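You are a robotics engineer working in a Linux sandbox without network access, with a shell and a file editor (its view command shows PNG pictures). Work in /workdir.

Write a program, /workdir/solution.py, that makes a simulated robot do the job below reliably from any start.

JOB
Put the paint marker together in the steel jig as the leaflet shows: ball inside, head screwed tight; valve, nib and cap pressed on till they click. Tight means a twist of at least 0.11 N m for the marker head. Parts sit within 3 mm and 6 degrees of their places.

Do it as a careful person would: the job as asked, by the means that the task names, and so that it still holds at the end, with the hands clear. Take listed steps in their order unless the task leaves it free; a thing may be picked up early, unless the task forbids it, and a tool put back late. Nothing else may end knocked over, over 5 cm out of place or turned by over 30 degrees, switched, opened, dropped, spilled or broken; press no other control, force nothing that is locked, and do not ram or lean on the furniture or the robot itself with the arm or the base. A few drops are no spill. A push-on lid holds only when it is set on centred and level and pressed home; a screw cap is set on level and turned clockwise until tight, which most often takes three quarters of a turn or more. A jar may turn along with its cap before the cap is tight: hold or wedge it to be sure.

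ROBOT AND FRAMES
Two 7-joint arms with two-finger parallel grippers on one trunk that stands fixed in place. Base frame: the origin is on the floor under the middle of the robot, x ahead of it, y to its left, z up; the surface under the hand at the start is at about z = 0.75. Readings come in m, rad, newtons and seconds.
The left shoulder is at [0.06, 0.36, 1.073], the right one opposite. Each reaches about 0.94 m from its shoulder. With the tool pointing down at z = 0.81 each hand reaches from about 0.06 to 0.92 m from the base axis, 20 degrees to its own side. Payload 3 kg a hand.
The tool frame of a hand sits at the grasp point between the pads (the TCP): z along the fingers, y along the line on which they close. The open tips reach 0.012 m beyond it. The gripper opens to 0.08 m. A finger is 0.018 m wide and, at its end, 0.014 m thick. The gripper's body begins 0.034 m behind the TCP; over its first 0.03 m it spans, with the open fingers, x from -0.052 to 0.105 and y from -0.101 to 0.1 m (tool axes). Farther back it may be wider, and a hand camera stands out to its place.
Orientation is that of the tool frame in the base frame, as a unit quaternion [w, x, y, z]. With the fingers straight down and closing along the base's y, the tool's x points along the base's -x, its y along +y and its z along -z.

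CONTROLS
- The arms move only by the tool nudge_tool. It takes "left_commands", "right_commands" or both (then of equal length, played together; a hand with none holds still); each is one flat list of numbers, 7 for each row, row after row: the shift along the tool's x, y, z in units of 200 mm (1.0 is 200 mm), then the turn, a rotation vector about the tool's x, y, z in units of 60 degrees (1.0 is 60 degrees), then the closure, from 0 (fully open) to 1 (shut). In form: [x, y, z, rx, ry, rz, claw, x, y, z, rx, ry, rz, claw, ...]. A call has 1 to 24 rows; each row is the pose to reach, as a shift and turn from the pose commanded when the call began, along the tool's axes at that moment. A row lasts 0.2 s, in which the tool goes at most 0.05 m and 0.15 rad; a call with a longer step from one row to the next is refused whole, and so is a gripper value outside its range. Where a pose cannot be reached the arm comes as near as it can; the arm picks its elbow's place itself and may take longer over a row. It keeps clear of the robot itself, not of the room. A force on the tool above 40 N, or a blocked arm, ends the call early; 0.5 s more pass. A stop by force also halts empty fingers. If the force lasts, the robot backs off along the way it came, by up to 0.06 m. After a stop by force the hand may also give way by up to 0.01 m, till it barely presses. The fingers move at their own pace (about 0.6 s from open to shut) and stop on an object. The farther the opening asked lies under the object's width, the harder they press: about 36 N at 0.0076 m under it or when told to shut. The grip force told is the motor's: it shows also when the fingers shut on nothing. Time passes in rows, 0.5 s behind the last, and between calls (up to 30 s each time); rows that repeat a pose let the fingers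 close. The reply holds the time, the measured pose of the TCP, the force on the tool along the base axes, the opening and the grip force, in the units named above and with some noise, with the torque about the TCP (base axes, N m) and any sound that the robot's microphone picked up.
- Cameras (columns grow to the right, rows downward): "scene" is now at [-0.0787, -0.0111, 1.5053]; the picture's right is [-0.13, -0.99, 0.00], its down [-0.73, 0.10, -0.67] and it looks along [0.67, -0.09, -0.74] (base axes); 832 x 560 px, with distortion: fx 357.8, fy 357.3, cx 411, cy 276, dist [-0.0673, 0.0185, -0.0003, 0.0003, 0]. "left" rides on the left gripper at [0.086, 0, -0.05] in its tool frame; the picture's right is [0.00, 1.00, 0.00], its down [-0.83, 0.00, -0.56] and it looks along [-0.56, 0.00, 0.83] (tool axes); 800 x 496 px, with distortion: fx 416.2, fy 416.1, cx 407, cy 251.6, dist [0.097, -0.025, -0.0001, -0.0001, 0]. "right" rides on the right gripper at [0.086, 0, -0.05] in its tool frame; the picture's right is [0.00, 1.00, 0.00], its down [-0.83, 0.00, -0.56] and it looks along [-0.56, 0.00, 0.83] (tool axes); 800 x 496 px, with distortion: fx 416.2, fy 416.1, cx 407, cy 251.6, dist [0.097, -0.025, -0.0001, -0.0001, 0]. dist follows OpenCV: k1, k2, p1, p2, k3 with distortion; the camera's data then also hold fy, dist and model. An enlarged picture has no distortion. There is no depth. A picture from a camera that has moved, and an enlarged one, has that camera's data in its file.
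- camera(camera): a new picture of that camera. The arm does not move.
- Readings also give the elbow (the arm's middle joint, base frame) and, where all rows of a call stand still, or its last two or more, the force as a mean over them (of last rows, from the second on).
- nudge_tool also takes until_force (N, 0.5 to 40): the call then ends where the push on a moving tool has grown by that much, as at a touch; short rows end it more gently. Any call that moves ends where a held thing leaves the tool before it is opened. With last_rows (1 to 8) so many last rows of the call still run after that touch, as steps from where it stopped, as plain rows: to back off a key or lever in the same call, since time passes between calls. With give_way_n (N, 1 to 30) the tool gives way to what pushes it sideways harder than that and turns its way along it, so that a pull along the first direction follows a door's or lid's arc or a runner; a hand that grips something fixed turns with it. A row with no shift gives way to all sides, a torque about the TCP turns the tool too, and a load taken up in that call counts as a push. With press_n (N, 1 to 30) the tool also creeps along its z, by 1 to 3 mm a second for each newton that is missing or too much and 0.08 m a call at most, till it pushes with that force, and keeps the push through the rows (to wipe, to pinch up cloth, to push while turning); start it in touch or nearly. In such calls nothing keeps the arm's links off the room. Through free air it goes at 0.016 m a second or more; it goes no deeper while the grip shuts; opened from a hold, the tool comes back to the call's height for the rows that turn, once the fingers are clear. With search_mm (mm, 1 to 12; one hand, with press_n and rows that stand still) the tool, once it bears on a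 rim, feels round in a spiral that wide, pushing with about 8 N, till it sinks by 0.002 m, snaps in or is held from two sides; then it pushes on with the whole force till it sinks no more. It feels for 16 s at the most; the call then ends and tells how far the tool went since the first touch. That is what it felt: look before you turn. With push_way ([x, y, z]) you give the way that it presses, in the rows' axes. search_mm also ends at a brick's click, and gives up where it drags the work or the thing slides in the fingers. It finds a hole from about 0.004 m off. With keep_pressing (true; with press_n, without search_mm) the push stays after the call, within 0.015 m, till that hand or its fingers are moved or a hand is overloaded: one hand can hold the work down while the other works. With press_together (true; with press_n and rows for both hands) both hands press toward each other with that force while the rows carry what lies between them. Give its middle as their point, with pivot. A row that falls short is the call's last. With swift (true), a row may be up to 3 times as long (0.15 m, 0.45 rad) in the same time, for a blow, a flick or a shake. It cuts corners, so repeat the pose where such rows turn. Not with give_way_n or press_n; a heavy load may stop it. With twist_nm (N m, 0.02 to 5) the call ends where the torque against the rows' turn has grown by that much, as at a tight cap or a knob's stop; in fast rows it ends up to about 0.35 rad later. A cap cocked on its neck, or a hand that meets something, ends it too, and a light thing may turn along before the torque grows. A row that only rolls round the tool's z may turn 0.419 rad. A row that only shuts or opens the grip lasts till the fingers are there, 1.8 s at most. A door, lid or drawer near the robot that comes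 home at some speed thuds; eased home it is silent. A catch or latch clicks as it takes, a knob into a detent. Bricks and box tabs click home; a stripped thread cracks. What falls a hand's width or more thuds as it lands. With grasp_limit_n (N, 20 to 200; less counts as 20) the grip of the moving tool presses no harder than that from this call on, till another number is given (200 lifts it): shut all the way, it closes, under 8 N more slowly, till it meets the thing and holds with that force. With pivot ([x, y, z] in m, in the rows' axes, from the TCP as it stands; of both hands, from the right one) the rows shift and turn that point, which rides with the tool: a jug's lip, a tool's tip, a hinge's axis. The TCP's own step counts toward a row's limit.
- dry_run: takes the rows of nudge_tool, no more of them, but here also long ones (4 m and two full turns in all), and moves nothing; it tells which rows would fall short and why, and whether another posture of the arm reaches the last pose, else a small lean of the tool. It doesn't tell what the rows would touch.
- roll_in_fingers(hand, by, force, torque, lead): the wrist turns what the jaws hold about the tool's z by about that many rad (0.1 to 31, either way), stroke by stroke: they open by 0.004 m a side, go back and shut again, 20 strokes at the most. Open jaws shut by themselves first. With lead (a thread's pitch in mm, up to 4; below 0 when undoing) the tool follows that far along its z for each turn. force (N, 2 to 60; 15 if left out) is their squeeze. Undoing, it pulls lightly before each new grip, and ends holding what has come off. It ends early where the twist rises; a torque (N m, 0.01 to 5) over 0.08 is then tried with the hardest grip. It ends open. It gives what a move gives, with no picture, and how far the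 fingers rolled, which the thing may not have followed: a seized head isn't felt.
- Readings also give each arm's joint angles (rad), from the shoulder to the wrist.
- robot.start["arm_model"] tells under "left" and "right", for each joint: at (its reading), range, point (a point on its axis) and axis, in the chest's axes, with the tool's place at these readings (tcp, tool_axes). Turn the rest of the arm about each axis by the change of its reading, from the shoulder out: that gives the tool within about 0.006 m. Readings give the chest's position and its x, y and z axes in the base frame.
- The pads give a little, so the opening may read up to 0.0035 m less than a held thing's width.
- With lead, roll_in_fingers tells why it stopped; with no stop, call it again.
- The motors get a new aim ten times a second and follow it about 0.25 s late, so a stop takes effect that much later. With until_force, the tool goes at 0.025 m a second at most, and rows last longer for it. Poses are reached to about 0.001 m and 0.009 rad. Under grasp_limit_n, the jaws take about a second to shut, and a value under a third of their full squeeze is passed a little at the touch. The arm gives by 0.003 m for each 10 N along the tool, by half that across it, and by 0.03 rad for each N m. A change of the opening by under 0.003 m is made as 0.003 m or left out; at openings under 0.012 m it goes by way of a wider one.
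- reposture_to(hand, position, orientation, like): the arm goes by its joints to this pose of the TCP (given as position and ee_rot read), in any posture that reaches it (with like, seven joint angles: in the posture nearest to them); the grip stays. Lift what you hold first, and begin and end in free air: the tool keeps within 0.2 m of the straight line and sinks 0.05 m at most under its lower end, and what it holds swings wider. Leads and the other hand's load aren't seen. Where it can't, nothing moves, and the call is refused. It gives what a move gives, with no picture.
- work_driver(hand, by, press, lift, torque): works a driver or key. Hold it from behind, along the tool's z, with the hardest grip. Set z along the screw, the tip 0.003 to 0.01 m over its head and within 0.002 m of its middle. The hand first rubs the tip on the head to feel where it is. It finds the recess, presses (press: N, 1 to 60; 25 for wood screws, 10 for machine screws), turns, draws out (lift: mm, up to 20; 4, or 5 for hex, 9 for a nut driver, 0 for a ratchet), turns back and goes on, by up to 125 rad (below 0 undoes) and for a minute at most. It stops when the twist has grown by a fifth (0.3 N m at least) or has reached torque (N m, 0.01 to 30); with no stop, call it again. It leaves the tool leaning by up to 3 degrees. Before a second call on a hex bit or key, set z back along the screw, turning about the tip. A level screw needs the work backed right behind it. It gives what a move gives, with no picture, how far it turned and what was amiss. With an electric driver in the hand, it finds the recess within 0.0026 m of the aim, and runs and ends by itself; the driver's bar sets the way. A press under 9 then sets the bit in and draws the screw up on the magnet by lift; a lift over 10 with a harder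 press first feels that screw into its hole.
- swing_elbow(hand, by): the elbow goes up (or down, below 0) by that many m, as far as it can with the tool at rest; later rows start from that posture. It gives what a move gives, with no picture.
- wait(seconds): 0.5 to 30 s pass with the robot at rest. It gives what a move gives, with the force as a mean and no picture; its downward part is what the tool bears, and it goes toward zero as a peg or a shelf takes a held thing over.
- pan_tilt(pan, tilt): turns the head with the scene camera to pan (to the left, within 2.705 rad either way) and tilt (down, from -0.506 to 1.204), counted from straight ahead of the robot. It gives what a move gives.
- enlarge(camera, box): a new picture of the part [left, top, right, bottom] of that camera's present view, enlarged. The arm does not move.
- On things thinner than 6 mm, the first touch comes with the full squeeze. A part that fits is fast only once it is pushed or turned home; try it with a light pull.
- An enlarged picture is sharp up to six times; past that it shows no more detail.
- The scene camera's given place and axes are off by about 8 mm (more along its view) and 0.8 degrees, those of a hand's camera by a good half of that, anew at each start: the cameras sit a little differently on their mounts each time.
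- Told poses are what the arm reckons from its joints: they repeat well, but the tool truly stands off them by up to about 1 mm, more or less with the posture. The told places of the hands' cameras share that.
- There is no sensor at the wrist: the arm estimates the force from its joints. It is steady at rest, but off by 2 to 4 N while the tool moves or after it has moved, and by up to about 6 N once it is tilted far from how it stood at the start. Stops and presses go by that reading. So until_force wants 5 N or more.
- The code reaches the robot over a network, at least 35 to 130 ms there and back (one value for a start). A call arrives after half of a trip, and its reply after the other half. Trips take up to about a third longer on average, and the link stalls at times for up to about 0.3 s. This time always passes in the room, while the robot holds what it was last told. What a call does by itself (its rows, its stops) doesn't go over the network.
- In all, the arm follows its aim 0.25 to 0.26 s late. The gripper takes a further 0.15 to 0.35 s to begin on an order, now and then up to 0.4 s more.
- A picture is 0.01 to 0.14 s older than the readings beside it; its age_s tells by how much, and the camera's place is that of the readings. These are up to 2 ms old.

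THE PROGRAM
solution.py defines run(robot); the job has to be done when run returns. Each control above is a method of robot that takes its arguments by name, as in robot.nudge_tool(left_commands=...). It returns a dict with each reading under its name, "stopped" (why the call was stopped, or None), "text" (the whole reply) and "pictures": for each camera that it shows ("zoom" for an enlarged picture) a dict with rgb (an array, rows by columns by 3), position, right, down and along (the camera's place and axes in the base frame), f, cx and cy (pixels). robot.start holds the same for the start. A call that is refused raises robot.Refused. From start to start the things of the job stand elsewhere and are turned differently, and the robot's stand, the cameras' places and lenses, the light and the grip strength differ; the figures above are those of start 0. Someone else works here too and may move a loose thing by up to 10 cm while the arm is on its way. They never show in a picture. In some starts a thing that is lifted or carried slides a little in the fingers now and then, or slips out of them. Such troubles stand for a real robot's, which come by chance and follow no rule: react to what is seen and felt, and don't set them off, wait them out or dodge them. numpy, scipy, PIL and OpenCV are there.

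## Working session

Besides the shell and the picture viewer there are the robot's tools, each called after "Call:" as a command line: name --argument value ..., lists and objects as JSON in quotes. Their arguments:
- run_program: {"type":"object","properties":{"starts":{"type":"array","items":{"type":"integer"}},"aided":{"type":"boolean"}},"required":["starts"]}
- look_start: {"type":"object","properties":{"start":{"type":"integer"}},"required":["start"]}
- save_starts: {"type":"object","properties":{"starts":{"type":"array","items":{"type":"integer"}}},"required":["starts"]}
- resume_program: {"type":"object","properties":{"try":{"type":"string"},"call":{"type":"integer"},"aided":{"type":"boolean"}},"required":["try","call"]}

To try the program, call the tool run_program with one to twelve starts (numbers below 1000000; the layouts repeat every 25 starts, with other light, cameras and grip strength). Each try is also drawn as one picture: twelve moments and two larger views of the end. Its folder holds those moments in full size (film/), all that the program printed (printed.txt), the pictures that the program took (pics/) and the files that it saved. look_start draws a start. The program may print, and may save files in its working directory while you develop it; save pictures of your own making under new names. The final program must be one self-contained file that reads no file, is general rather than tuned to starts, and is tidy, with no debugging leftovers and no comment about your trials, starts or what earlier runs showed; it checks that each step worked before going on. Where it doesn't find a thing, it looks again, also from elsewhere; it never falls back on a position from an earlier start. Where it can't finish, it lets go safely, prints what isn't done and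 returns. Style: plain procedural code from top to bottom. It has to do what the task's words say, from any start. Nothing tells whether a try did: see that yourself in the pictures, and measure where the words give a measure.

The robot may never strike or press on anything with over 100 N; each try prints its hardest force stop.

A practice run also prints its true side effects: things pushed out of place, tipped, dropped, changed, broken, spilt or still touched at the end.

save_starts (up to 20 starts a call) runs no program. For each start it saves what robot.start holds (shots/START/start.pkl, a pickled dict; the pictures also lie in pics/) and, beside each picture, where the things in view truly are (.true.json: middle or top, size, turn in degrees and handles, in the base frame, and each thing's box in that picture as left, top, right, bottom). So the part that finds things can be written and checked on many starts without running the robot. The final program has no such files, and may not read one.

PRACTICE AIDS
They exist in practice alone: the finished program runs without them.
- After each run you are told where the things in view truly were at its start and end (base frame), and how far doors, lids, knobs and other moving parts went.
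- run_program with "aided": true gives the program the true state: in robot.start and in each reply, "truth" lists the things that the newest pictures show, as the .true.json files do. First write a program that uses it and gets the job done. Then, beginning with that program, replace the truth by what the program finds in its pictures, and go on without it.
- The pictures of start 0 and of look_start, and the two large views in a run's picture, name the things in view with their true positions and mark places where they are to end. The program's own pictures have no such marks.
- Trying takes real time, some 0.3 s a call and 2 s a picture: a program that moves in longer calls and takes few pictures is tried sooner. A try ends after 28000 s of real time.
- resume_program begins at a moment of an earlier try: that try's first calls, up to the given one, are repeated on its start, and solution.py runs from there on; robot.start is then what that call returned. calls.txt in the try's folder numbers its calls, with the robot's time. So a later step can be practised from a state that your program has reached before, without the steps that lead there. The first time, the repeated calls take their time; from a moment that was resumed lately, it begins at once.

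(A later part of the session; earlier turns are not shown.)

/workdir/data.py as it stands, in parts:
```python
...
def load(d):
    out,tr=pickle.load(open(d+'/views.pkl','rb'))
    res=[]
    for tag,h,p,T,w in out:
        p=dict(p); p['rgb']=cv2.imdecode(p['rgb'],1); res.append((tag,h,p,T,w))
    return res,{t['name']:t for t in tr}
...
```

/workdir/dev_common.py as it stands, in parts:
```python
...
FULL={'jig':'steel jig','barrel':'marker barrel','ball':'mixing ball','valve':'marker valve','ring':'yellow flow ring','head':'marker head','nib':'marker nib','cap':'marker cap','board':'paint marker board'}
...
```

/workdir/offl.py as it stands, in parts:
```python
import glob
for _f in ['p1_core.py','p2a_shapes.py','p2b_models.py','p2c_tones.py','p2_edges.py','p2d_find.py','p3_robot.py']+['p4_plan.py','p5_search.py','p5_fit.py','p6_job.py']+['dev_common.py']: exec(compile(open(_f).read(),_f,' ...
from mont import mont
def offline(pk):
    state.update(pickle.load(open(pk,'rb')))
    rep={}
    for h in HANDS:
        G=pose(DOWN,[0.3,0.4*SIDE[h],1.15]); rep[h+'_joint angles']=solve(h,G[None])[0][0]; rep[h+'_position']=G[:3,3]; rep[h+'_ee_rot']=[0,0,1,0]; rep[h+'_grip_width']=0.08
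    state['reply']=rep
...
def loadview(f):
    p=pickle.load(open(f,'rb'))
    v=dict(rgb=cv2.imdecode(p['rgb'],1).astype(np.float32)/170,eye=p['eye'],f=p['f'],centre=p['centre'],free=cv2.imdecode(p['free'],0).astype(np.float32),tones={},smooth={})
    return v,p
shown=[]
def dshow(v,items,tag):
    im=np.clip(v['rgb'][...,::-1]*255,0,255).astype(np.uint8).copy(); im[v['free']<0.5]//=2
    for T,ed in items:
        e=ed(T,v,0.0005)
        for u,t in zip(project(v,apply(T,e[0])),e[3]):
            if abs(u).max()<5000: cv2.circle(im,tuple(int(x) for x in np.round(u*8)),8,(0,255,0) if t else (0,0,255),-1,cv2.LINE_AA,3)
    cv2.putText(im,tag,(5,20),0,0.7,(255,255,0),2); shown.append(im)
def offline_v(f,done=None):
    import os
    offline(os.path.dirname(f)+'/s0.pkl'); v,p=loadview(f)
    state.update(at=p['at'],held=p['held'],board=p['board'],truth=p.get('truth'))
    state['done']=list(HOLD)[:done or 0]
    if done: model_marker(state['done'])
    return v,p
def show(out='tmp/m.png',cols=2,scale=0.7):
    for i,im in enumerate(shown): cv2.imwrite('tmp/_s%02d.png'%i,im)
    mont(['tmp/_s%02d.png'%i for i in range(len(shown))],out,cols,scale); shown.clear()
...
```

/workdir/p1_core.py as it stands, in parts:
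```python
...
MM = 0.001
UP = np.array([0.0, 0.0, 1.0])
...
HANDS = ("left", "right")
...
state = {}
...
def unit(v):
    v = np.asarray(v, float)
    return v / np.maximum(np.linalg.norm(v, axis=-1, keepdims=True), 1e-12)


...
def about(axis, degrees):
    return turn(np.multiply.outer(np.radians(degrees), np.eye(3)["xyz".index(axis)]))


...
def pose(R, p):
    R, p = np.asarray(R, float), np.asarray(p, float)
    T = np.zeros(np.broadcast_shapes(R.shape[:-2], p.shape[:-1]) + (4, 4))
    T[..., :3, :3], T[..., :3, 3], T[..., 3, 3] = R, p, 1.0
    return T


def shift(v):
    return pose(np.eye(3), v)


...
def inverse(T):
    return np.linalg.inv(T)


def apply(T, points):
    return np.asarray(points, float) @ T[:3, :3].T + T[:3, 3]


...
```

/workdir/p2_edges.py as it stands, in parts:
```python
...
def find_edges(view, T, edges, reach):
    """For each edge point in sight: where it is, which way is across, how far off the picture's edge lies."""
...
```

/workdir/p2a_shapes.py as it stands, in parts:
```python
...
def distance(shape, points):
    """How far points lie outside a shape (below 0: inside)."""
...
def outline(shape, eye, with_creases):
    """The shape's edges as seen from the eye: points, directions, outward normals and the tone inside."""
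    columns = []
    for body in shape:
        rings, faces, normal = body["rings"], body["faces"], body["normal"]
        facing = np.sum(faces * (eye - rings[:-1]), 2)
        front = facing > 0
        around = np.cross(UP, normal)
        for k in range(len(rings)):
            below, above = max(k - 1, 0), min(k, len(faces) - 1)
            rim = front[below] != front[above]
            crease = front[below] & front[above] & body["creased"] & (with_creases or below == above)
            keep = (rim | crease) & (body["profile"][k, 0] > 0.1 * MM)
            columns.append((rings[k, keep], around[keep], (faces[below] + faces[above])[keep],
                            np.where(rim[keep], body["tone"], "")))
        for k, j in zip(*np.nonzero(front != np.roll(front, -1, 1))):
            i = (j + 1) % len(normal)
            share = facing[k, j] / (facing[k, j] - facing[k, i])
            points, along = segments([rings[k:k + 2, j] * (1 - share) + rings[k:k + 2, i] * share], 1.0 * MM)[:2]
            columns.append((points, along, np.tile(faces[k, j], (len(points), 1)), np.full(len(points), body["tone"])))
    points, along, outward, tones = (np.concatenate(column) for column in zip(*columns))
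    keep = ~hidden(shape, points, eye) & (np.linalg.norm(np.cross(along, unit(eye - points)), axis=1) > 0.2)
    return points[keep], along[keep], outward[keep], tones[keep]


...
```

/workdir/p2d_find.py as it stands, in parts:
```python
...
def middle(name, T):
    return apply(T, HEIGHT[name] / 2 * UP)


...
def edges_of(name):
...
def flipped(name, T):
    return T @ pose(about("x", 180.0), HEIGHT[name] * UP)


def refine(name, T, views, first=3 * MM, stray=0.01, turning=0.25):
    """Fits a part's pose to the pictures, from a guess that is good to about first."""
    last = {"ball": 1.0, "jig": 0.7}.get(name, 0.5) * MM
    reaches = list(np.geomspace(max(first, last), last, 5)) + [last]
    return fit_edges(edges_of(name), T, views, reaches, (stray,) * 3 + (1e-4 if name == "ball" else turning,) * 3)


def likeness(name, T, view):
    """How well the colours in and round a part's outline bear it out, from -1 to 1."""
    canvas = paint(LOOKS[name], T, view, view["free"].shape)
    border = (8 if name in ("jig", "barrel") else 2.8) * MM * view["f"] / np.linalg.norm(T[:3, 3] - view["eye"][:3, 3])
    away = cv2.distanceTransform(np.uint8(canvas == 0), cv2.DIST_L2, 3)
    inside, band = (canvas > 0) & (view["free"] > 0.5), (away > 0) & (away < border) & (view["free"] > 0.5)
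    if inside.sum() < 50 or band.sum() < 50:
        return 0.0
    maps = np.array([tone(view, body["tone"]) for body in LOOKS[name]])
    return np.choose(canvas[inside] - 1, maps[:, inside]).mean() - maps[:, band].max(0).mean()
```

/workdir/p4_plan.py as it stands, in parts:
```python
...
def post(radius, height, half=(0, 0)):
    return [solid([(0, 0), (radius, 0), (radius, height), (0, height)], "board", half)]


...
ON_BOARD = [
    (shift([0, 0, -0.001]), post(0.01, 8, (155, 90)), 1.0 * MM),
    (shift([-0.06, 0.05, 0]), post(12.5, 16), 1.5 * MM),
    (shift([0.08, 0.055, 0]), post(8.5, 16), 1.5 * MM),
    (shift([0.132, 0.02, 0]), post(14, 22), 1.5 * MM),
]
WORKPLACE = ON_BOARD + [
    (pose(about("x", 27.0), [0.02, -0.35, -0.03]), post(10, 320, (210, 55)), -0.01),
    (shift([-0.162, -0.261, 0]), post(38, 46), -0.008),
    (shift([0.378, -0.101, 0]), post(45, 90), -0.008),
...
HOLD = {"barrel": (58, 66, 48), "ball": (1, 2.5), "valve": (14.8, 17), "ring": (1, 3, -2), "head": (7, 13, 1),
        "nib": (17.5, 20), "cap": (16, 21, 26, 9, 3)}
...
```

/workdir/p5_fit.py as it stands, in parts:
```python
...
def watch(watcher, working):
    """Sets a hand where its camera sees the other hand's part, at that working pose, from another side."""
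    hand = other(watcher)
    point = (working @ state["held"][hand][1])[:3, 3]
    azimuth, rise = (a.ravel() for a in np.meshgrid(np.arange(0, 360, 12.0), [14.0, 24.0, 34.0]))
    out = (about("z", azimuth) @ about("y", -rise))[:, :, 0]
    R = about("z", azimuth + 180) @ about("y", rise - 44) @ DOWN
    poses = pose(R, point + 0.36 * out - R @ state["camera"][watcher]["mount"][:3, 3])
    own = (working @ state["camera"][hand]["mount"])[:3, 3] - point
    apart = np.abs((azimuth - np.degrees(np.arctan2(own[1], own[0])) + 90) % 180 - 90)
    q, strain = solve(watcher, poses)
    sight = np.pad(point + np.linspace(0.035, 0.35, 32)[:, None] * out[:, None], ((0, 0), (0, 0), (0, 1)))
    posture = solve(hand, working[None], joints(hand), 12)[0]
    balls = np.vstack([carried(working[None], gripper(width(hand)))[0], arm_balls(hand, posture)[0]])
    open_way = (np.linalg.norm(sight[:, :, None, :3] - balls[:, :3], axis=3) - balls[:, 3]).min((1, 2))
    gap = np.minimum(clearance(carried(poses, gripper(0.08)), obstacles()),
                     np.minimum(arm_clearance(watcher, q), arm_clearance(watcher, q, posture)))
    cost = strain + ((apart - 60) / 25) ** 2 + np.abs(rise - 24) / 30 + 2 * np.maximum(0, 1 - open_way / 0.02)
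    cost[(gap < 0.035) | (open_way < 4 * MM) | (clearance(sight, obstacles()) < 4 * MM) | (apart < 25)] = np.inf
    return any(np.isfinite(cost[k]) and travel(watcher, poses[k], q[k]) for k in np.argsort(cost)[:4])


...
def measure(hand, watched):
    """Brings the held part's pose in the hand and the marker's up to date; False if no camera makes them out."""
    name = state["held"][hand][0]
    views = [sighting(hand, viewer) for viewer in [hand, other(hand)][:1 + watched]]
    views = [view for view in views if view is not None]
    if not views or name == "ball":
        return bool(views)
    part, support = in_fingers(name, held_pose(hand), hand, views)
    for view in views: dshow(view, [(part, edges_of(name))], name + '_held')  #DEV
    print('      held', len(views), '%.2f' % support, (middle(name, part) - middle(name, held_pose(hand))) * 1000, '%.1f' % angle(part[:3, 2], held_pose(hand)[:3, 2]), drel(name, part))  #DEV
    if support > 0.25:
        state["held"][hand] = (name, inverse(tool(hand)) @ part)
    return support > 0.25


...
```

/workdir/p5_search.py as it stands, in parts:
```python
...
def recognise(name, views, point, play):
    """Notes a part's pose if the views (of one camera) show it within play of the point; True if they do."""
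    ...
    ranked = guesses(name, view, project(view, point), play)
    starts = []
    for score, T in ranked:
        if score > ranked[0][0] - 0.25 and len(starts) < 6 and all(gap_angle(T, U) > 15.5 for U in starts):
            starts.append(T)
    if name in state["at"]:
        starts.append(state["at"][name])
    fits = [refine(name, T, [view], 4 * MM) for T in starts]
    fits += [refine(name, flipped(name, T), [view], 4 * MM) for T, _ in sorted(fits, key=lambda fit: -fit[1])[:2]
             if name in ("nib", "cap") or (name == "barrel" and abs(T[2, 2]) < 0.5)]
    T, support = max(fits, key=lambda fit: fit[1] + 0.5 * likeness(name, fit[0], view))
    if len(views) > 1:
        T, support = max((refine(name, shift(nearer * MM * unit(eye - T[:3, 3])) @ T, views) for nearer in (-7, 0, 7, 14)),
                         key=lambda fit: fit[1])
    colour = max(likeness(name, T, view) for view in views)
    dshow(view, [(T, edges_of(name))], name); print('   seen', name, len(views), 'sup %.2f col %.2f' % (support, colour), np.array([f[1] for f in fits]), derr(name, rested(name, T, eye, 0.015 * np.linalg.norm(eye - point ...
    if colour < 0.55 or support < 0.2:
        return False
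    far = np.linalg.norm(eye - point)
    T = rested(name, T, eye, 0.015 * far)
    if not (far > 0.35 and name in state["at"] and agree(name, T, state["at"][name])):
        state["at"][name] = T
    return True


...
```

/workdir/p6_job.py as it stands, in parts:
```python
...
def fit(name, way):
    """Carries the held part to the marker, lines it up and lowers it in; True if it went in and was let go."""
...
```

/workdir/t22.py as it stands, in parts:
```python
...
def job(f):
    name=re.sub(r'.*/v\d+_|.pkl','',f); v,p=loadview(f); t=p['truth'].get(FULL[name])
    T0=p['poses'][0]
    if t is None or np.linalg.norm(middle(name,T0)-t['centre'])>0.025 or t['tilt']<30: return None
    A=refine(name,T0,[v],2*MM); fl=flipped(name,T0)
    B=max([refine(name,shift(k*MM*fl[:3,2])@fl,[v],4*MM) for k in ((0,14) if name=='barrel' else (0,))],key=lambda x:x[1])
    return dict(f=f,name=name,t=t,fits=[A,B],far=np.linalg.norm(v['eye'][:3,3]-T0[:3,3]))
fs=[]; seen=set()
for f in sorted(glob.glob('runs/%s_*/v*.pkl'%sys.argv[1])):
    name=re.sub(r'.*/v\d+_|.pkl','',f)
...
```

```bash
cd /workdir && rm -rf /tmp/backup_ctx; cat > t25.py <<'EOF'
exec(open('offl.py').read())
import sys,os,re,io,contextlib
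from multiprocessing import Pool
def job(pair):
    f,g=pair; name,hand=re.sub(r'.*/v\d+_|.pkl','',f).split('_')
    k=list(HOLD).index(name)
    v,p=offline_v(f,k); w,p2=loadview(g); state['truth']=p2['truth']
    for h in HANDS:
        T=p['tools'][h]; x,y,z,ww=Rotation.from_matrix(T[:3,:3]).as_quat()
        state['reply'].update({h+'_position':T[:3,3],h+'_ee_rot':[ww,x,y,z],h+'_grip_width':p['widths'][h]})
    globals()['look_at']=lambda viewer,*a: v if viewer==hand else w
    out=io.StringIO()
    t0=time.time()
    with contextlib.redirect_stdout(out): ok=measure(hand,True)
    shown.clear()
    return '%s %s %s %.1fs'%(f[14:-4],ok,' '.join(out.getvalue().split()),time.time()-t0)
pairs=[]
for d in sorted(glob.glob('runs/%s_*'%sys.argv[1])):
    fs=sorted(glob.glob(d+'/v*.pkl')); last=None
    for f,g in zip(fs,fs[1:]):
        a,b=(re.sub(r'.*/v\d+_|.pkl','',x).split('_') for x in (f,g))
        if len(a)==2==len(b) and a[0]==b[0]!='ball' and {a[1],b[1]}==set(HANDS) and a[1] in pickle.load(open(f,'rb'))['held'] and (a[0]!=last or 'start45' in d): pairs.append((f,g)); last=a[0]
with Pool(2) as P:
    for l in P.imap(job,pairs): print(l.replace('base ','').replace('[ ','[').replace('left','L').replace('right','R'))
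EOF
python3 t25.py 025 2>&1 | cut -c1-190
```

```text
30/v030_barrel_R True R 0.63 [0.04 -0.12 -0.12] L 0.64 [-1.31 -0.43 0.92] held 2 0.42 [0.09 -0.13 0.02] 0.2 relerr [0.2 0.61 -0.28] 1.2s
37/v027_barrel_R True R 0.67 [-0.2 0. -0.47] L 0.67 [1.75 -0.35 3.4 ] held 2 0.44 [-0.04 -0.31 0.19] 0.2 relerr [0.66 0.26 0.12] 1.2s
37/v074_valve_R True R 0.42 [-0.1 -0.02 -0.46] L 0.16 [3.7 1.24 2.83] held 2 0.44 [0.16 -0.08 -0.31] 0.4 relerr [0.36 -0.01 0.33] 1.0s
37/v087_ring_R True R 0.50 [0.08 0.17 0.28] L 0.55 [-0.96 -0.68 2.47] held 2 0.56 [0.03 0.05 -0.12] 1.4 relerr [0.17 0.24 -1.33] 0.7s
37/v099_head_R True R 0.42 [0.84 -0.05 0.44] L 0.49 [0.6 -1.93 1.94] held 2 0.37 [1.46 -0.18 -0.44] 0.7 relerr [-0.42 0.02 -0.96] 1.9s
37/v111_nib_R True R 0.36 [-1.81 0.79 -0.44] L 0.50 [-0.77 -1.07 2.3 ] held 2 0.41 [-0.72 0.6 -0.26] 1.9 relerr [-1.7 -0.35 -0.29] 0.8s
37/v121_cap_L True L 0.50 [-0.22 -0.76 0.15] R 0.40 [-2.29 -0.35 -0.28] held 2 0.63 [-0.06 -0.21 -0.4 ] 1.6 relerr [-0.94 0.76 0.14] 0.9s
38/v071_barrel_L True L 0.72 [-0.17 -0.35 0.08] R 0.66 [0.41 0.74 -1.17] held 2 0.42 [-0.13 0.27 -0.12] 0.4 relerr [0.05 0.35 -0.17] 1.1s
38/v137_valve_L True L 0.25 [-0.14 0.05 0.07] R 0.38 [0.04 2.22 -0.4 ] held 2 0.57 [0.39 0.22 0.24] 1.0 relerr [-0.86 -0.49 0.28] 1.1s
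38/v170_ring_R True R 0.53 [-0.08 -0.22 0.33] L 0.51 [-0.61 -0.93 -0.64] held 2 0.59 [-0.88 -0.81 0.74] 0.9 relerr [-1. -1.18 -1.03] 0.7s
39/v026_barrel_L True L 0.63 [0.04 -0.13 0.01] R 0.69 [-0.39 0.71 1.35] held 2 0.36 [-1.27 0.34 0.35] 1.0 relerr [-0.05 0.48 0.01] 2.7s
39/v055_valve_L True L 0.46 [0.19 0.19 0.76] R 0.35 [-0.53 2.27 -0.63] held 2 0.51 [-0.73 0.34 0.22] 0.5 relerr [-0.35 -0.58 0.22] 1.0s
39/v068_ring_L True L 0.53 [0.6 -0.38 0.04] R 0.56 [0.24 0.65 0.66] held 2 0.64 [1.29 1.16 0.98] 1.1 relerr [0.72 -0.22 -0.9 ] 0.7s
39/v092_head_R True R 0.35 [-0.01 0.2 0.08] L 0.42 [0.1 -1.91 -0.74] held 2 0.52 [-0.13 -0.05 -0.09] 0.7 relerr [-0.26 0.05 -0.98] 0.9s
39/v109_nib_L True L 0.44 [-0.03 0.66 -0.08] R 0.48 [-2.49 -0.16 0.09] held 2 0.43 [-0.92 -1.22 0.99] 0.8 relerr [-0.81 0.6 0.12] 0.8s
39/v119_cap_L True L 0.46 [0.63 0.96 0.01] R 0.44 [-0.86 1.67 -1.33] held 2 0.53 [0.32 -0.55 0.15] 1.5 relerr [0.33 -1.97 0.7 ] 1.0s
40/v026_barrel_L True L 0.65 [-0.12 0.01 -0.22] R 0.51 [1.8 0.07 1.43] held 2 0.39 [-0.15 0.5 0.59] 0.5 relerr [-0.14 -0.23 0.2 ] 3.3s
40/v071_valve_R True R 0.37 [-0.13 0.02 0.41] L 0.39 [1.25 -1.35 -0.42] held 2 0.55 [0.13 -0.41 0.35] 1.1 relerr [0.03 -0.5 -0.71] 1.0s
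40/v085_ring_L True L 0.52 [-0.16 -0.17 0.58] R 0.56 [1.69 -1.13 0.78] held 2 0.49 [2.76 -1.02 1.7 ] 1.4 relerr [1.15 0.53 -1.16] 0.7s
40/v098_head_R True R 0.42 [-0.14 0.17 -0.06] L 0.43 [0.52 0.12 0.24] held 2 0.54 [-1.11 0.48 0.27] 0.5 relerr [0.36 -0.69 -0.51] 0.9s
41/v026_barrel_L True L 0.69 [-0.1 -0.37 -0.03] R 0.69 [-0.93 0.99 -1.38] held 2 0.42 [0.11 -0.08 0.02] 0.1 relerr [0.44 -0.36 0.49] 1.4s
41/v055_valve_L True L 0.39 [-0.31 0.04 0.41] R 0.36 [-2.87 1.3 -0.31] held 2 0.54 [-0.52 -0.09 0.09] 1.7 relerr [0.05 1.05 -0.14] 0.9s
41/v068_ring_R True R 0.53 [0.37 0.68 -0.18] L 0.50 [-0.15 -0.23 0.62] held 2 0.66 [0.67 0.49 -0.34] 0.2 relerr [-0.85 -0.82 -0.83] 0.7s
41/v080_head_L True L 0.43 [0.01 0.4 -0.26] R 0.46 [-3. 0.13 -0.61] held 2 0.45 [0.56 -0.67 -0.27] 2.0 relerr [0.4 0.03 -1. ] 1.1s
41/v092_nib_R True R 0.43 [-0.19 0.35 0.17] L 0.38 [-0.32 0.83 -0.38] held 2 0.30 [-3.46 -1.47 0.08] 1.1 relerr [-0.44 -0.75 -0.08] 2.6s
42/v026_barrel_R True R 0.71 [0.18 0.07 0.25] L 0.77 [-0.09 -0.78 -0.79] held 2 0.54 [0.11 -0.57 0.77] 0.6 relerr [0.43 -0.49 0.35] 1.4s
42/v054_valve_R True R 0.24 [2.38 -0.54 -0.63] L 0.35 [-2.14 0.63 -1.42] held 2 0.46 [-0.43 0.07 -1.96] 0.8 relerr [0.2 0.01 0.36] 1.2s
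42/v079_ring_R True R 0.57 [0.12 0.15 0.23] L 0.55 [-0.35 -0.74 0.53] held 2 0.75 [-0.54 -0.19 0.36] 0.7 relerr [0.66 -0.23 -0.84] 0.7s
42/v091_head_R True R 0.45 [-0.18 -0.19 0.05] L 0.54 [0.2 0.22 -0.9 ] held 2 0.56 [-3.66 3.73 -0.72] 2.3 relerr [-0.63 -0.01 -1.04] 1.9s
42/v103_nib_R True R 0.47 [-0.38 -0.16 -0.35] L 0.51 [0.49 1.38 1.81] held 2 0.25 [-0.88 1.4 0.22] 0.4 relerr [-1.12 1.12 -0.56] 1.5s
42/v113_cap_R True R 0.52 [-0.3 0.68 -0.19] L 0.34 [-0.7 -2.66 -0.86] held 2 0.73 [-0.44 0.38 -0.58] 0.8 relerr [0.45 -1.64 -0.77] 1.3s
45/v026_barrel_R True R 0.63 [0.03 -0.24 0.14] L 0.80 [-0.92 -0.85 1.27] held 2 0.53 [-0.01 -0.56 0.66] 0.6 relerr [0.66 0.02 0.34] 0.8s
45/v028_barrel_R True R 0.61 [0.03 0.04 -0.29] L 0.80 [0.22 -1.06 0.32] held 2 0.51 [0.11 -0.21 0.28] 0.3 relerr [-0.33 0.1 0.58] 0.8s
45/v060_valve_L True L 0.25 [0.08 -0.77 -0.04] R 0.49 [0.32 -1.41 3.61] held 2 0.47 [0.07 0.04 0.02] 0.7 relerr [1.68 1.05 2.23] 1.0s
45/v062_valve_L True L 0.29 [0.41 0.65 1.02] R 0.45 [-0.8 -0.56 0.92] held 2 0.49 [1.11 0.16 1.52] 1.5 relerr [-0.55 -0.25 0.23] 0.8s
45/v073_ring_L True L 0.53 [-0.08 0.29 -0.08] R 0.52 [-1.03 -1.85 0.35] held 2 0.65 [0.93 0.15 0.74] 0.6 relerr [0.11 -0.12 0.18] 0.7s
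45/v075_ring_L True L 0.53 [-0.12 -0.18 0.75] R 0.56 [0.78 -2.43 0.95] held 2 0.70 [0.36 0.02 0.29] 0.3 relerr [0.7 -0.81 -0.28] 0.5s
45/v085_head_L True L 0.00 [0. 0. 0.] R 0.49 [-1.08 -1.23 -0.92] held 1 0.48 [-1.58 -1.09 0.11] 3.0 relerr [-0.89 -1.19 0.72] 0.5s
45/v087_head_L True L 0.00 [0. 0. 0.] R 0.42 [0.27 0.42 -1.46] held 1 0.47 [-1.46 0.23 -0.04] 2.0 relerr [-0.32 -0.54 0.48] 0.4s
45/v097_nib_R True R 0.51 [0.56 0.95 -0.17] L 0.55 [-0.65 1.26 2.45] held 2 0.30 [-0.29 0.12 -0.51] 1.2 relerr [-0.01 0.67 0.02] 1.5s
45/v099_nib_R True R 0.58 [-1.96 0.32 1.55] L 0.45 [1.12 1.07 1.25] held 2 0.30 [-5.22 -0.06 -2.96] 1.3 relerr [0.82 1.42 1.03] 2.1s
45/v101_nib_R True R 0.57 [-0.54 -0.11 0.13] L 0.48 [-0.33 1.32 2.42] held 2 0.25 [-5.32 -1.87 1.19] 0.6 relerr [0.75 1.84 0.72] 2.2s
45/v103_nib_R False R 0.49 [0.98 0.53 0.32] L 0.39 [-0.89 0.97 1.64] held 2 0.13 [0.66 0.36 -0.51] 0.1 relerr [5.36 3.9 3.28] 1.2s
45/v105_nib_R False R 0.50 [1.29 0.99 0.02] L 0.37 [-0.7 0.81 1.13] held 2 0.19 [0.2 -0.61 0.61] 0.9 relerr [3.08 2.34 6.81] 1.2s
45/v113_nib_R True R 0.24 [-0.76 6.45 0.22] L 0.08 [-3.57 1.59 -0.66] held 1 0.78 [-0.04 -0. 0.01] 0.1 relerr [65.57 -104.83 -47.86] 0.9s
45/v130_nib_R False R 0.04 [0.83 -5.07 -1.22] L 0.04 [-2.52 2.62 -0.6 ] 0.7s
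45/v138_nib_R False R 0.03 [-5.2 -1.44 -1.05] L 0.04 [3.02 -3.41 -1.23] 0.7s
45/v146_nib_R False R 0.03 [-5.38 -1.3 -1.07] L 0.06 [0.1 -0.87 1.29] 0.8s
45/v154_nib_R False R 0.03 [-5.19 -1.07 -1.3 ] L 0.04 [-2.86 3.95 -0.25] 0.7s
45/v162_nib_R False R 0.04 [-5.11 1.97 0.31] L 0.07 [2.42 -3.64 1.96] 0.8s
45/v170_nib_R False R 0.03 [-5.35 -1.13 -0.96] L 0.04 [-0.11 0.03 1.33] 0.9s
45/v178_nib_R False R 0.03 [-4.99 -1.44 -1.27] L 0.07 [2.8 -3.81 1.47] 0.9s
46/v044_barrel_L True L 0.64 [0.06 -0.55 -0.05] R 0.51 [-0.74 -0.28 0.1 ] held 2 0.34 [-0.24 0.08 -0.17] 0.9 relerr [0.33 -0.4 0.45] 2.1s
46/v091_valve_L True L 0.39 [-0.27 -0.09 0.78] R 0.44 [0.3 0.3 0.66] held 2 0.65 [-0.61 0.27 -0.55] 0.2 relerr [-0.15 -0.03 -1.16] 1.0s
46/v111_ring_L True L 0.52 [0.32 -0.61 0.31] R 0.57 [-0.66 -2.34 1.61] held 2 0.62 [-0.72 -0.57 0.56] 0.7 relerr [-0.45 -0.17 -0.91] 0.7s
48/v026_barrel_R True R 0.61 [-0.24 0.3 0.17] L 0.75 [-0.22 -1.46 1.25] held 2 0.43 [0.42 -0.8 -0.97] 2.5 relerr [-0.15 -0.41 0.5 ] 1.3s
48/v070_valve_L True L 0.37 [0.07 -0.03 0.48] R 0.41 [2.29 0.93 -0.94] held 2 0.55 [-0.14 0.05 -0.13] 0.4 relerr [1.31 0.44 0.82] 1.0s
48/v084_ring_R True R 0.61 [0.05 -0.72 -0.15] L 0.52 [-0.42 -1.3 0.93] held 2 0.65 [2.06 0.44 -0.7 ] 0.2 relerr [0.4 -0.31 -0.96] 0.8s
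48/v102_head_L True L 0.46 [-0.49 0.03 -0.46] R 0.45 [1.03 -0.49 -0.44] held 2 0.48 [-1.62 -1.81 -0.43] 1.5 relerr [0.01 1.16 -0.77] 0.8s
48/v124_nib_L True L 0.41 [-0.21 -0.19 -0.16] R 0.43 [1.09 0.2 -0.37] held 2 0.49 [0.14 -0.06 1.02] 1.2 relerr [0.27 1.23 -0.35] 0.6s
48/v134_cap_R True R 0.37 [0.53 -0.75 0.31] L 0.32 [0.75 -0.95 0.43] held 2 0.59 [0.17 0.31 -0.36] 1.6 relerr [1.96 -0.35 -0.46] 1.2s
49/v065_barrel_R True R 0.61 [0.16 -0.04 -0.11] L 0.72 [-0.75 0.7 -2.51] held 2 0.49 [-0.64 0.07 0.59] 0.1 relerr [-0.05 0.08 -0.7 ] 0.9s
49/v094_valve_R True R 0.38 [0.38 -0.55 0.18] L 0.49 [-0.34 0.84 -0.16] held 2 0.61 [-0.81 0.06 0.29] 0.4 relerr [0.06 0.94 0.6 ] 0.7s
49/v108_ring_R True R 0.58 [0.16 -0.29 -0.17] L 0.55 [1.86 -1.96 -1.34] held 2 0.67 [-0.36 0.12 0.28] 0.1 relerr [0.02 -0.18 -0.44] 0.8s
49/v120_head_R True R 0.46 [-0.06 0.51 -0.14] L 0.47 [0.37 1.29 -1.61] held 2 0.47 [1.98 0.63 0.05] 0.8 relerr [-0.56 -0.19 -0.57] 0.7s
49/v132_nib_R True R 0.47 [0.26 -0.13 -0.55] L 0.36 [-1.09 0.56 -2.27] held 2 0.54 [1.68 -1.46 -0.53] 0.8 relerr [-0.39 -0.3 -0.8 ] 0.9s
49/v142_cap_L True L 0.59 [0.9 -0.7 -0.87] R 0.46 [-1.35 -0.02 0.5 ] held 2 0.58 [0.41 0.91 -1.8 ] 0.8 relerr [0.01 -0.16 0.44] 0.7s
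```

```bash
cd /workdir && cat > t26.py <<'EOF'
exec(open('t25.py').read().split('pairs=[]')[0].replace('    shown.clear()\n','    del shown[-4:-2]\n'))
for f in sys.argv[1:]:
    f=glob.glob(f+'*.pkl')[0]; fs=sorted(glob.glob(os.path.dirname(f)+'/v*.pkl')); print(job((f,fs[fs.index(f)+1])))
show('tmp/m.png',2,0.8)
EOF
python3 t26.py runs/025_start42/v103 runs/025_start41/v092 runs/025_start46/v044 | cut -c1-100
```

```text
42/v103_nib_right True base right 0.47 [-0.38 -0.16 -0.35] base left 0.51 [0.49 1.38 1.81] held 2 0.
41/v092_nib_right True base right 0.43 [-0.19 0.35 0.17] base left 0.38 [-0.32 0.83 -0.38] held 2 0.
46/v044_barrel_left True base left 0.64 [ 0.06 -0.55 -0.05] base right 0.51 [-0.74 -0.28 0.1 ] held 
```

View /workdir/tmp/m.png

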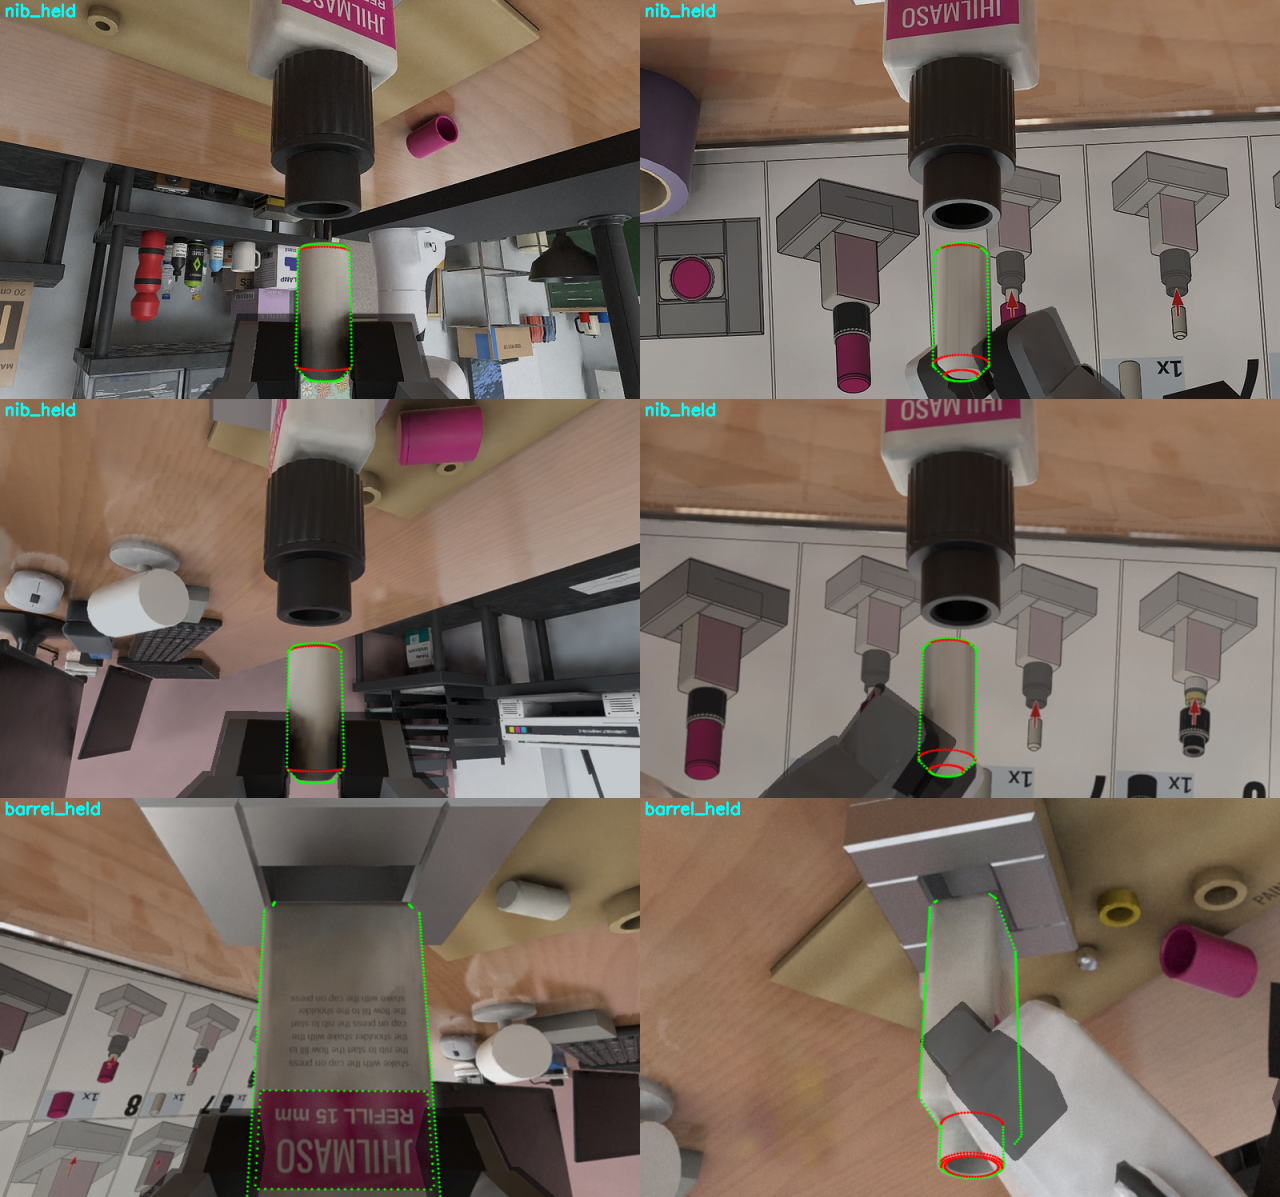

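```bash
cd /workdir && python3 - <<'EOF'
s=open('p2a_shapes.py').read()
s=s.replace('(body["profile"][k, 0] > 0.1 * MM)','(body["profile"][k, 0] > 0.001 * MM)')
open('p2a_shapes.py','w').write(s)

s=open('p5_fit.py').read()
s=s.replace('''    cost = strain + ((apart - 60) / 25) ** 2 + np.abs(rise - 24) / 30 + 2 * np.maximum(0, 1 - open_way / 0.02)
''','''    behind = apply(inverse(state["board"] @ LEAFLET[0]), point - np.linspace(0.1, 0.5, 17)[:, None] * out[:, None])
    cost = strain + ((apart - 60) / 25) ** 2 + np.abs(rise - 24) / 30 + 2 * np.maximum(0, 1 - open_way / 0.02)
    cost += 0.8 * np.any((distance(LEAFLET[1], behind) < 0.01) & (apply(LEAFLET[0], behind)[..., 2] > 0), 1)
''')
s=s.replace("support > 0.25","support > 0.2")
open('p5_fit.py','w').write(s)

s=open('p4_plan.py').read()
s=s.replace('''WORKPLACE = ON_BOARD + [
    (pose(about("x", 27.0), [0.02, -0.35, -0.03]), post(10, 320, (210, 55)), -0.01),
''','''LEAFLET = (pose(about("x", 27.0), [0.02, -0.35, -0.03]), post(10, 320, (210, 55)), -0.01)
WORKPLACE = ON_BOARD + [
    LEAFLET,
''')
open('p4_plan.py','w').write(s)

s=open('p2d_find.py').read()
s=s.replace('''def likeness(name, T, view):''','''def evidence(name, T, view):
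    """How many of a part's edge points the picture bears out, less a share for each that it should show."""
    off, weight = find_edges(view, T, edges_of(name)(T, view, 0.5 * MM), 0.5 * MM)[2:4]
    return np.sum(weight * np.exp(-0.5 * (off / (0.28 * MM)) ** 2) - 0.2)


def likeness(name, T, view):''')
open('p2d_find.py','w').write(s)

s=open('p5_search.py').read()
a=s.index("    fits += [refine(name, flipped(name, T)"); b=s.index("    colour = max(likeness")
s=s[:a]+'''    T, support = max(fits, key=lambda fit: fit[1] + 0.5 * likeness(name, fit[0], view))
    ends = [T]
    if name in ("nib", "cap") or (name == "barrel" and abs(T[2, 2]) < 0.5):
        ends += [flipped(name, T) @ shift(along * MM * UP) for along in ((0, 14) if name == "barrel" else (0,))]
    depths = np.outer((-7, 0, 7, 14) if len(views) > 1 else (0,), MM * unit(eye - T[:3, 3]))
    if len(ends) * len(depths) > 1:
        T, support = max((refine(name, shift(nearer) @ end, views) for end in ends for nearer in depths),
                         key=lambda fit: sum(evidence(name, fit[0], view) for view in views))
'''+s[b:]
open('p5_search.py','w').write(s)
EOF
python3 t25.py 025 2>&1 | grep -E "barrel|valve" | cut -c1-150
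cat > t27.py <<'EOF'
exec(open('offl.py').read())
import sys,os,re,io,contextlib
from multiprocessing import Pool
def job(r):
    name=r['name']; v,p=offline_v(r['f'],0); state['at']={}; t=r['t']
    out=io.StringIO()
    with contextlib.redirect_stdout(out): ok=recognise(name,[v],np.array(t['centre']),12*MM)
    shown.clear()
    return r['f'],name,t,r['far'],state['at'].get(name)
R=pickle.load(open('tmp/flip025.pkl','rb'))
with Pool(2) as P: res=P.map(job,R)
import collections
G=collections.defaultdict(list)
for f,name,t,far,T in res:
    G[f.split('/')[1][9:],name,t['yaw']//20].append('%s:%s'%(f.split('/')[2][1:4],None if T is None else '%d/%.0f'%(np.degrees(np.arctan2(T[1,2],T[0,2])),1000*np.linalg.norm(middle(name,T)-t['centre']))))
for k in G: print(k,G[k])
EOF
python3 t27.py
```

```text
30/v030_barrel_R True R 0.63 [0.04 -0.12 -0.12] L 0.64 [-1.31 -0.43 0.92] held 2 0.41 [0.1 -0.12 0.02] 0.2 relerr [0.2 0.61 -0.28] 1.2s
37/v027_barrel_R True R 0.67 [-0.2 0. -0.47] L 0.67 [1.75 -0.35 3.4 ] held 2 0.43 [-0.08 -0.31 0.23] 0.0 relerr [0.62 0.26 0.15] 1.4s
37/v074_valve_R True R 0.42 [-0.1 -0.02 -0.46] L 0.15 [3.73 1.3 2.85] held 2 0.44 [0.17 -0.08 -0.31] 0.4 relerr [0.37 -0.01 0.33] 0.8s
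38/v071_barrel_L True L 0.72 [-0.17 -0.35 0.08] R 0.66 [0.41 0.74 -1.17] held 2 0.41 [-0.25 0.27 -0.12] 0.4 relerr [-0.07 0.35 -0.17] 1.3s
38/v137_valve_L True L 0.25 [-0.14 0.05 0.07] R 0.38 [0.07 2.74 -0.38] held 2 0.55 [0.33 0.2 0.19] 1.0 relerr [-0.93 -0.51 0.24] 0.8s
39/v026_barrel_L True L 0.63 [0.04 -0.13 0.01] R 0.69 [-0.39 0.71 1.35] held 2 0.36 [-1.28 0.35 0.26] 1.0 relerr [-0.06 0.49 -0.08] 2.0s
39/v055_valve_L True L 0.45 [0.18 0.19 0.77] R 0.35 [-0.36 1.51 -0.09] held 2 0.48 [-0.75 0.3 0.18] 0.7 relerr [-0.36 -0.62 0.18] 0.8s
40/v026_barrel_L True L 0.65 [-0.12 0.01 -0.22] R 0.51 [1.8 0.07 1.43] held 2 0.38 [-0.15 0.5 0.61] 0.5 relerr [-0.15 -0.23 0.21] 2.1s
40/v071_valve_R True R 0.37 [-0.12 0.02 0.41] L 0.41 [1.2 -1.45 -0.34] held 2 0.55 [0.12 -0.37 0.33] 1.0 relerr [0.03 -0.46 -0.74] 0.7s
41/v026_barrel_L True L 0.69 [-0.1 -0.37 -0.03] R 0.69 [-0.93 0.99 -1.38] held 2 0.41 [0.07 -0.1 0.01] 0.2 relerr [0.4 -0.38 0.48] 0.8s
41/v055_valve_L True L 0.38 [-0.33 0.04 0.45] R 0.38 [-2.63 1.12 0.5 ] held 2 0.51 [-0.1 -0.32 -0.17] 2.1 relerr [0.5 0.8 -0.44] 1.1s
42/v026_barrel_R True R 0.71 [0.18 0.07 0.25] L 0.77 [-0.09 -0.78 -0.79] held 2 0.52 [0.11 -0.57 0.76] 0.6 relerr [0.43 -0.5 0.33] 0.9s
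42/v054_valve_R True R 0.24 [2.38 -0.54 -0.63] L 0.35 [-2.12 0.66 -1.41] held 2 0.45 [-0.41 0.06 -1.94] 0.7 relerr [0.22 0. 0.38] 0.8s
45/v026_barrel_R True R 0.63 [0.03 -0.24 0.14] L 0.80 [-0.92 -0.85 1.27] held 2 0.51 [-0.03 -0.56 0.67] 0.6 relerr [0.65 0.02 0.35] 1.3s
45/v028_barrel_R True R 0.61 [0.03 0.04 -0.29] L 0.80 [0.22 -1.06 0.32] held 2 0.50 [0.08 -0.23 0.28] 0.3 relerr [-0.36 0.08 0.57] 0.9s
45/v060_valve_L True L 0.24 [0.07 -0.77 -0.05] R 0.48 [0.26 -1.37 3.61] held 2 0.47 [0.06 0.04 0.02] 0.7 relerr [1.68 1.05 2.24] 0.8s
45/v062_valve_L True L 0.28 [0.4 0.64 1.01] R 0.45 [-1.98 0.64 0.3 ] held 2 0.49 [1.23 0.18 1.67] 1.5 relerr [-0.43 -0.23 0.4 ] 1.1s
46/v044_barrel_L True L 0.64 [0.06 -0.55 -0.05] R 0.51 [-0.74 -0.28 0.1 ] held 2 0.32 [-0.25 0.09 -0.17] 0.8 relerr [0.32 -0.39 0.45] 2.8s
46/v091_valve_L True L 0.39 [-0.3 -0.07 0.87] R 0.45 [0.27 0.35 0.65] held 2 0.65 [-0.59 0.25 -0.48] 0.2 relerr [-0.13 -0.04 -1.19] 0.8s
48/v026_barrel_R True R 0.61 [-0.24 0.3 0.17] L 0.75 [-0.22 -1.46 1.25] held 2 0.43 [0.41 -0.81 -1.02] 2.5 relerr [-0.15 -0.43 0.45] 0.9s
48/v070_valve_L True L 0.37 [0.07 -0.03 0.48] R 0.41 [2.29 0.92 -0.94] held 2 0.56 [-0.14 0.04 -0.13] 0.4 relerr [1.31 0.44 0.82] 0.7s
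49/v065_barrel_R True R 0.61 [0.16 -0.04 -0.11] L 0.72 [-0.75 0.7 -2.51] held 2 0.47 [-0.64 0.07 0.59] 0.1 relerr [-0.04 0.08 -0.7 ] 1.3s
49/v094_valve_R True R 0.38 [0.3 -0.48 0.22] L 0.47 [-0.33 0.87 -0.21] held 2 0.62 [-0.86 0.05 0.32] 0.5 relerr [0.06 0.9 0.58] 0.7s
('30', 'cap', 6.0) ['007:80/2']
('30', 'nib', -8.0) ['010:112/2', '055:112/1']
('37', 'cap', -8.0) ['008:-67/4', '119:-66/1']
('37', 'nib', 7.0) ['011:-112/4', '021:-112/5', '038:-112/4', '109:-112/1']
('38', 'cap', 1.0) ['008:-18/1']
('38', 'nib', -6.0) ['011:92/2']
('38', 'barrel', -2.0) ['048:67/2', '069:66/1']
('38', 'cap', 3.0) ['168:-18/1']
('39', 'cap', 7.0) ['008:34/1']
('39', 'nib', 5.0) ['011:14/2', '041:14/1', '102:14/1']
('39', 'nib', 6.0) ['105:29/2', '107:None']
('39', 'cap', 6.0) ['117:34/1']
('40', 'cap', 9.0) ['008:0/1']
('40', 'nib', 4.0) ['011:-3/2', '083:-3/1', '108:-3/1']
('40', 'cap', 6.0) ['096:0/1']
('40', 'nib', 3.0) ['116:-21/3', '118:-21/2']
('41', 'barrel', -9.0) ['006:102/2', '024:102/1']
('41', 'cap', -8.0) ['008:-53/2', '018:-54/2', '100:-53/1', '108:-53/1']
('41', 'nib', 3.0) ['011:158/1', '053:158/1', '090:158/1']
('42', 'cap', -9.0) ['008:99/1', '111:99/1']
('42', 'nib', 1.0) ['011:126/1', '101:126/1']
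('44', 'barrel', -4.0) ['006:-74/5', '024:105/8', '026:-74/1', '028:-74/3', '062:-74/1', '152:-74/7']
('44', 'cap', 5.0) ['008:10/3']
('44', 'nib', -6.0) ['011:164/4']
('45', 'cap', 2.0) ['008:-41/2', '055:-41/1', '058:-41/1', '108:-41/1']
('45', 'nib', 4.0) ['011:2/2', '095:2/0', '117:29/16', '119:29/10', '121:-148/14', '123:30/7', '126:29/17']
('45', 'nib', 5.0) ['109:28/2', '111:28/1']
('46', 'barrel', -7.0) ['006:-39/3', '024:-39/2', '032:-39/2']
('46', 'nib', 6.0) ['010:33/2']
('46', 'cap', 0.0) ['020:94/2', '026:95/2', '071:94/0', '154:95/2']
('46', 'barrel', 7.0) ['034:-119/2', '042:-119/1']
('48', 'cap', 3.0) ['008:-30/2', '082:-30/1', '132:-30/1']
('48', 'nib', 4.0) ['011:-176/2', '112:-176/1', '117:-176/1']
('48', 'nib', 0.0) ['120:89/2', '122:89/1']
('49', 'cap', 1.0) ['008:-64/2', '080:-64/1', '140:-64/1']
('49', 'nib', -8.0) ['030:106/3', '039:-70/2', '045:None', '055:None', '130:106/1']
```

```bash
cd /workdir && cat > t28.py <<'EOF'
exec(open('offl.py').read())
import sys,re
for f in sys.argv[1:]:
    f=glob.glob(f+'*.pkl')[0]; name=re.sub(r'.*/v\d+_|.pkl','',f); v,p=offline_v(f,0); state['at']={}; t=p['truth'][FULL[name]]
    recognise(name,[v],np.array(t['centre']),12*MM); T=state['at'][name]
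    for al in (0,14) if name=='barrel' else (0,):
        U,s=refine(name,flipped(name,T)@shift(al*MM*UP),[v]); print(evidence(name,T,v),evidence(name,U,v),s,likeness(name,T,v),likeness(name,U,v))
    dshow(v,[(U,edges_of(name))],'flip')
show('tmp/m.png',2,0.8)
EOF
python3 t28.py runs/025_start44/v024 runs/025_start49/v039 runs/025_start44/v152
```

```text
   seen barrel 1 sup 0.64 col 0.73 [0.43 0.64 0.23 0.03 0.04] [ 792.86 -136.52  772.71] ax [-0.27  0.96  0.03] err [-2.14  7.48 -0.29] tilt 88/90 gap -4.3
47.26516753807383 63.19909937127485 0.3218908348166605 0.74090505 0.65024304
47.26516753807383 84.16255994022443 0.36599498367853184 0.74090505 0.6886653
   seen nib 1 sup 0.31 col 0.55 [0.25 0.18 0.25 0.21 0.27 0.27] [ 828.07 -202.13  762.12] ax [ 0.32 -0.88 -0.35] err [-1.93  0.87  0.12] tilt 110/74 gap -0.5
30.63543314003655 31.42148680873274 0.32188307326216714 0.55002 0.5497701
   seen barrel 1 sup 0.48 col 0.60 [0.5  0.6  0.17 0.14 0.03 0.06] [ 796.06 -151.06  773.93] ax [ 0.27 -0.96 -0.01] err [ 1.06 -7.06  0.93] tilt 90/90 gap -9.1
-22.37736024486948 87.60873102975336 0.6014639240924338 0.55556643 0.53738594
-22.37736024486948 138.50720751530005 0.7754109292772537 0.55556643 0.61349183
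```

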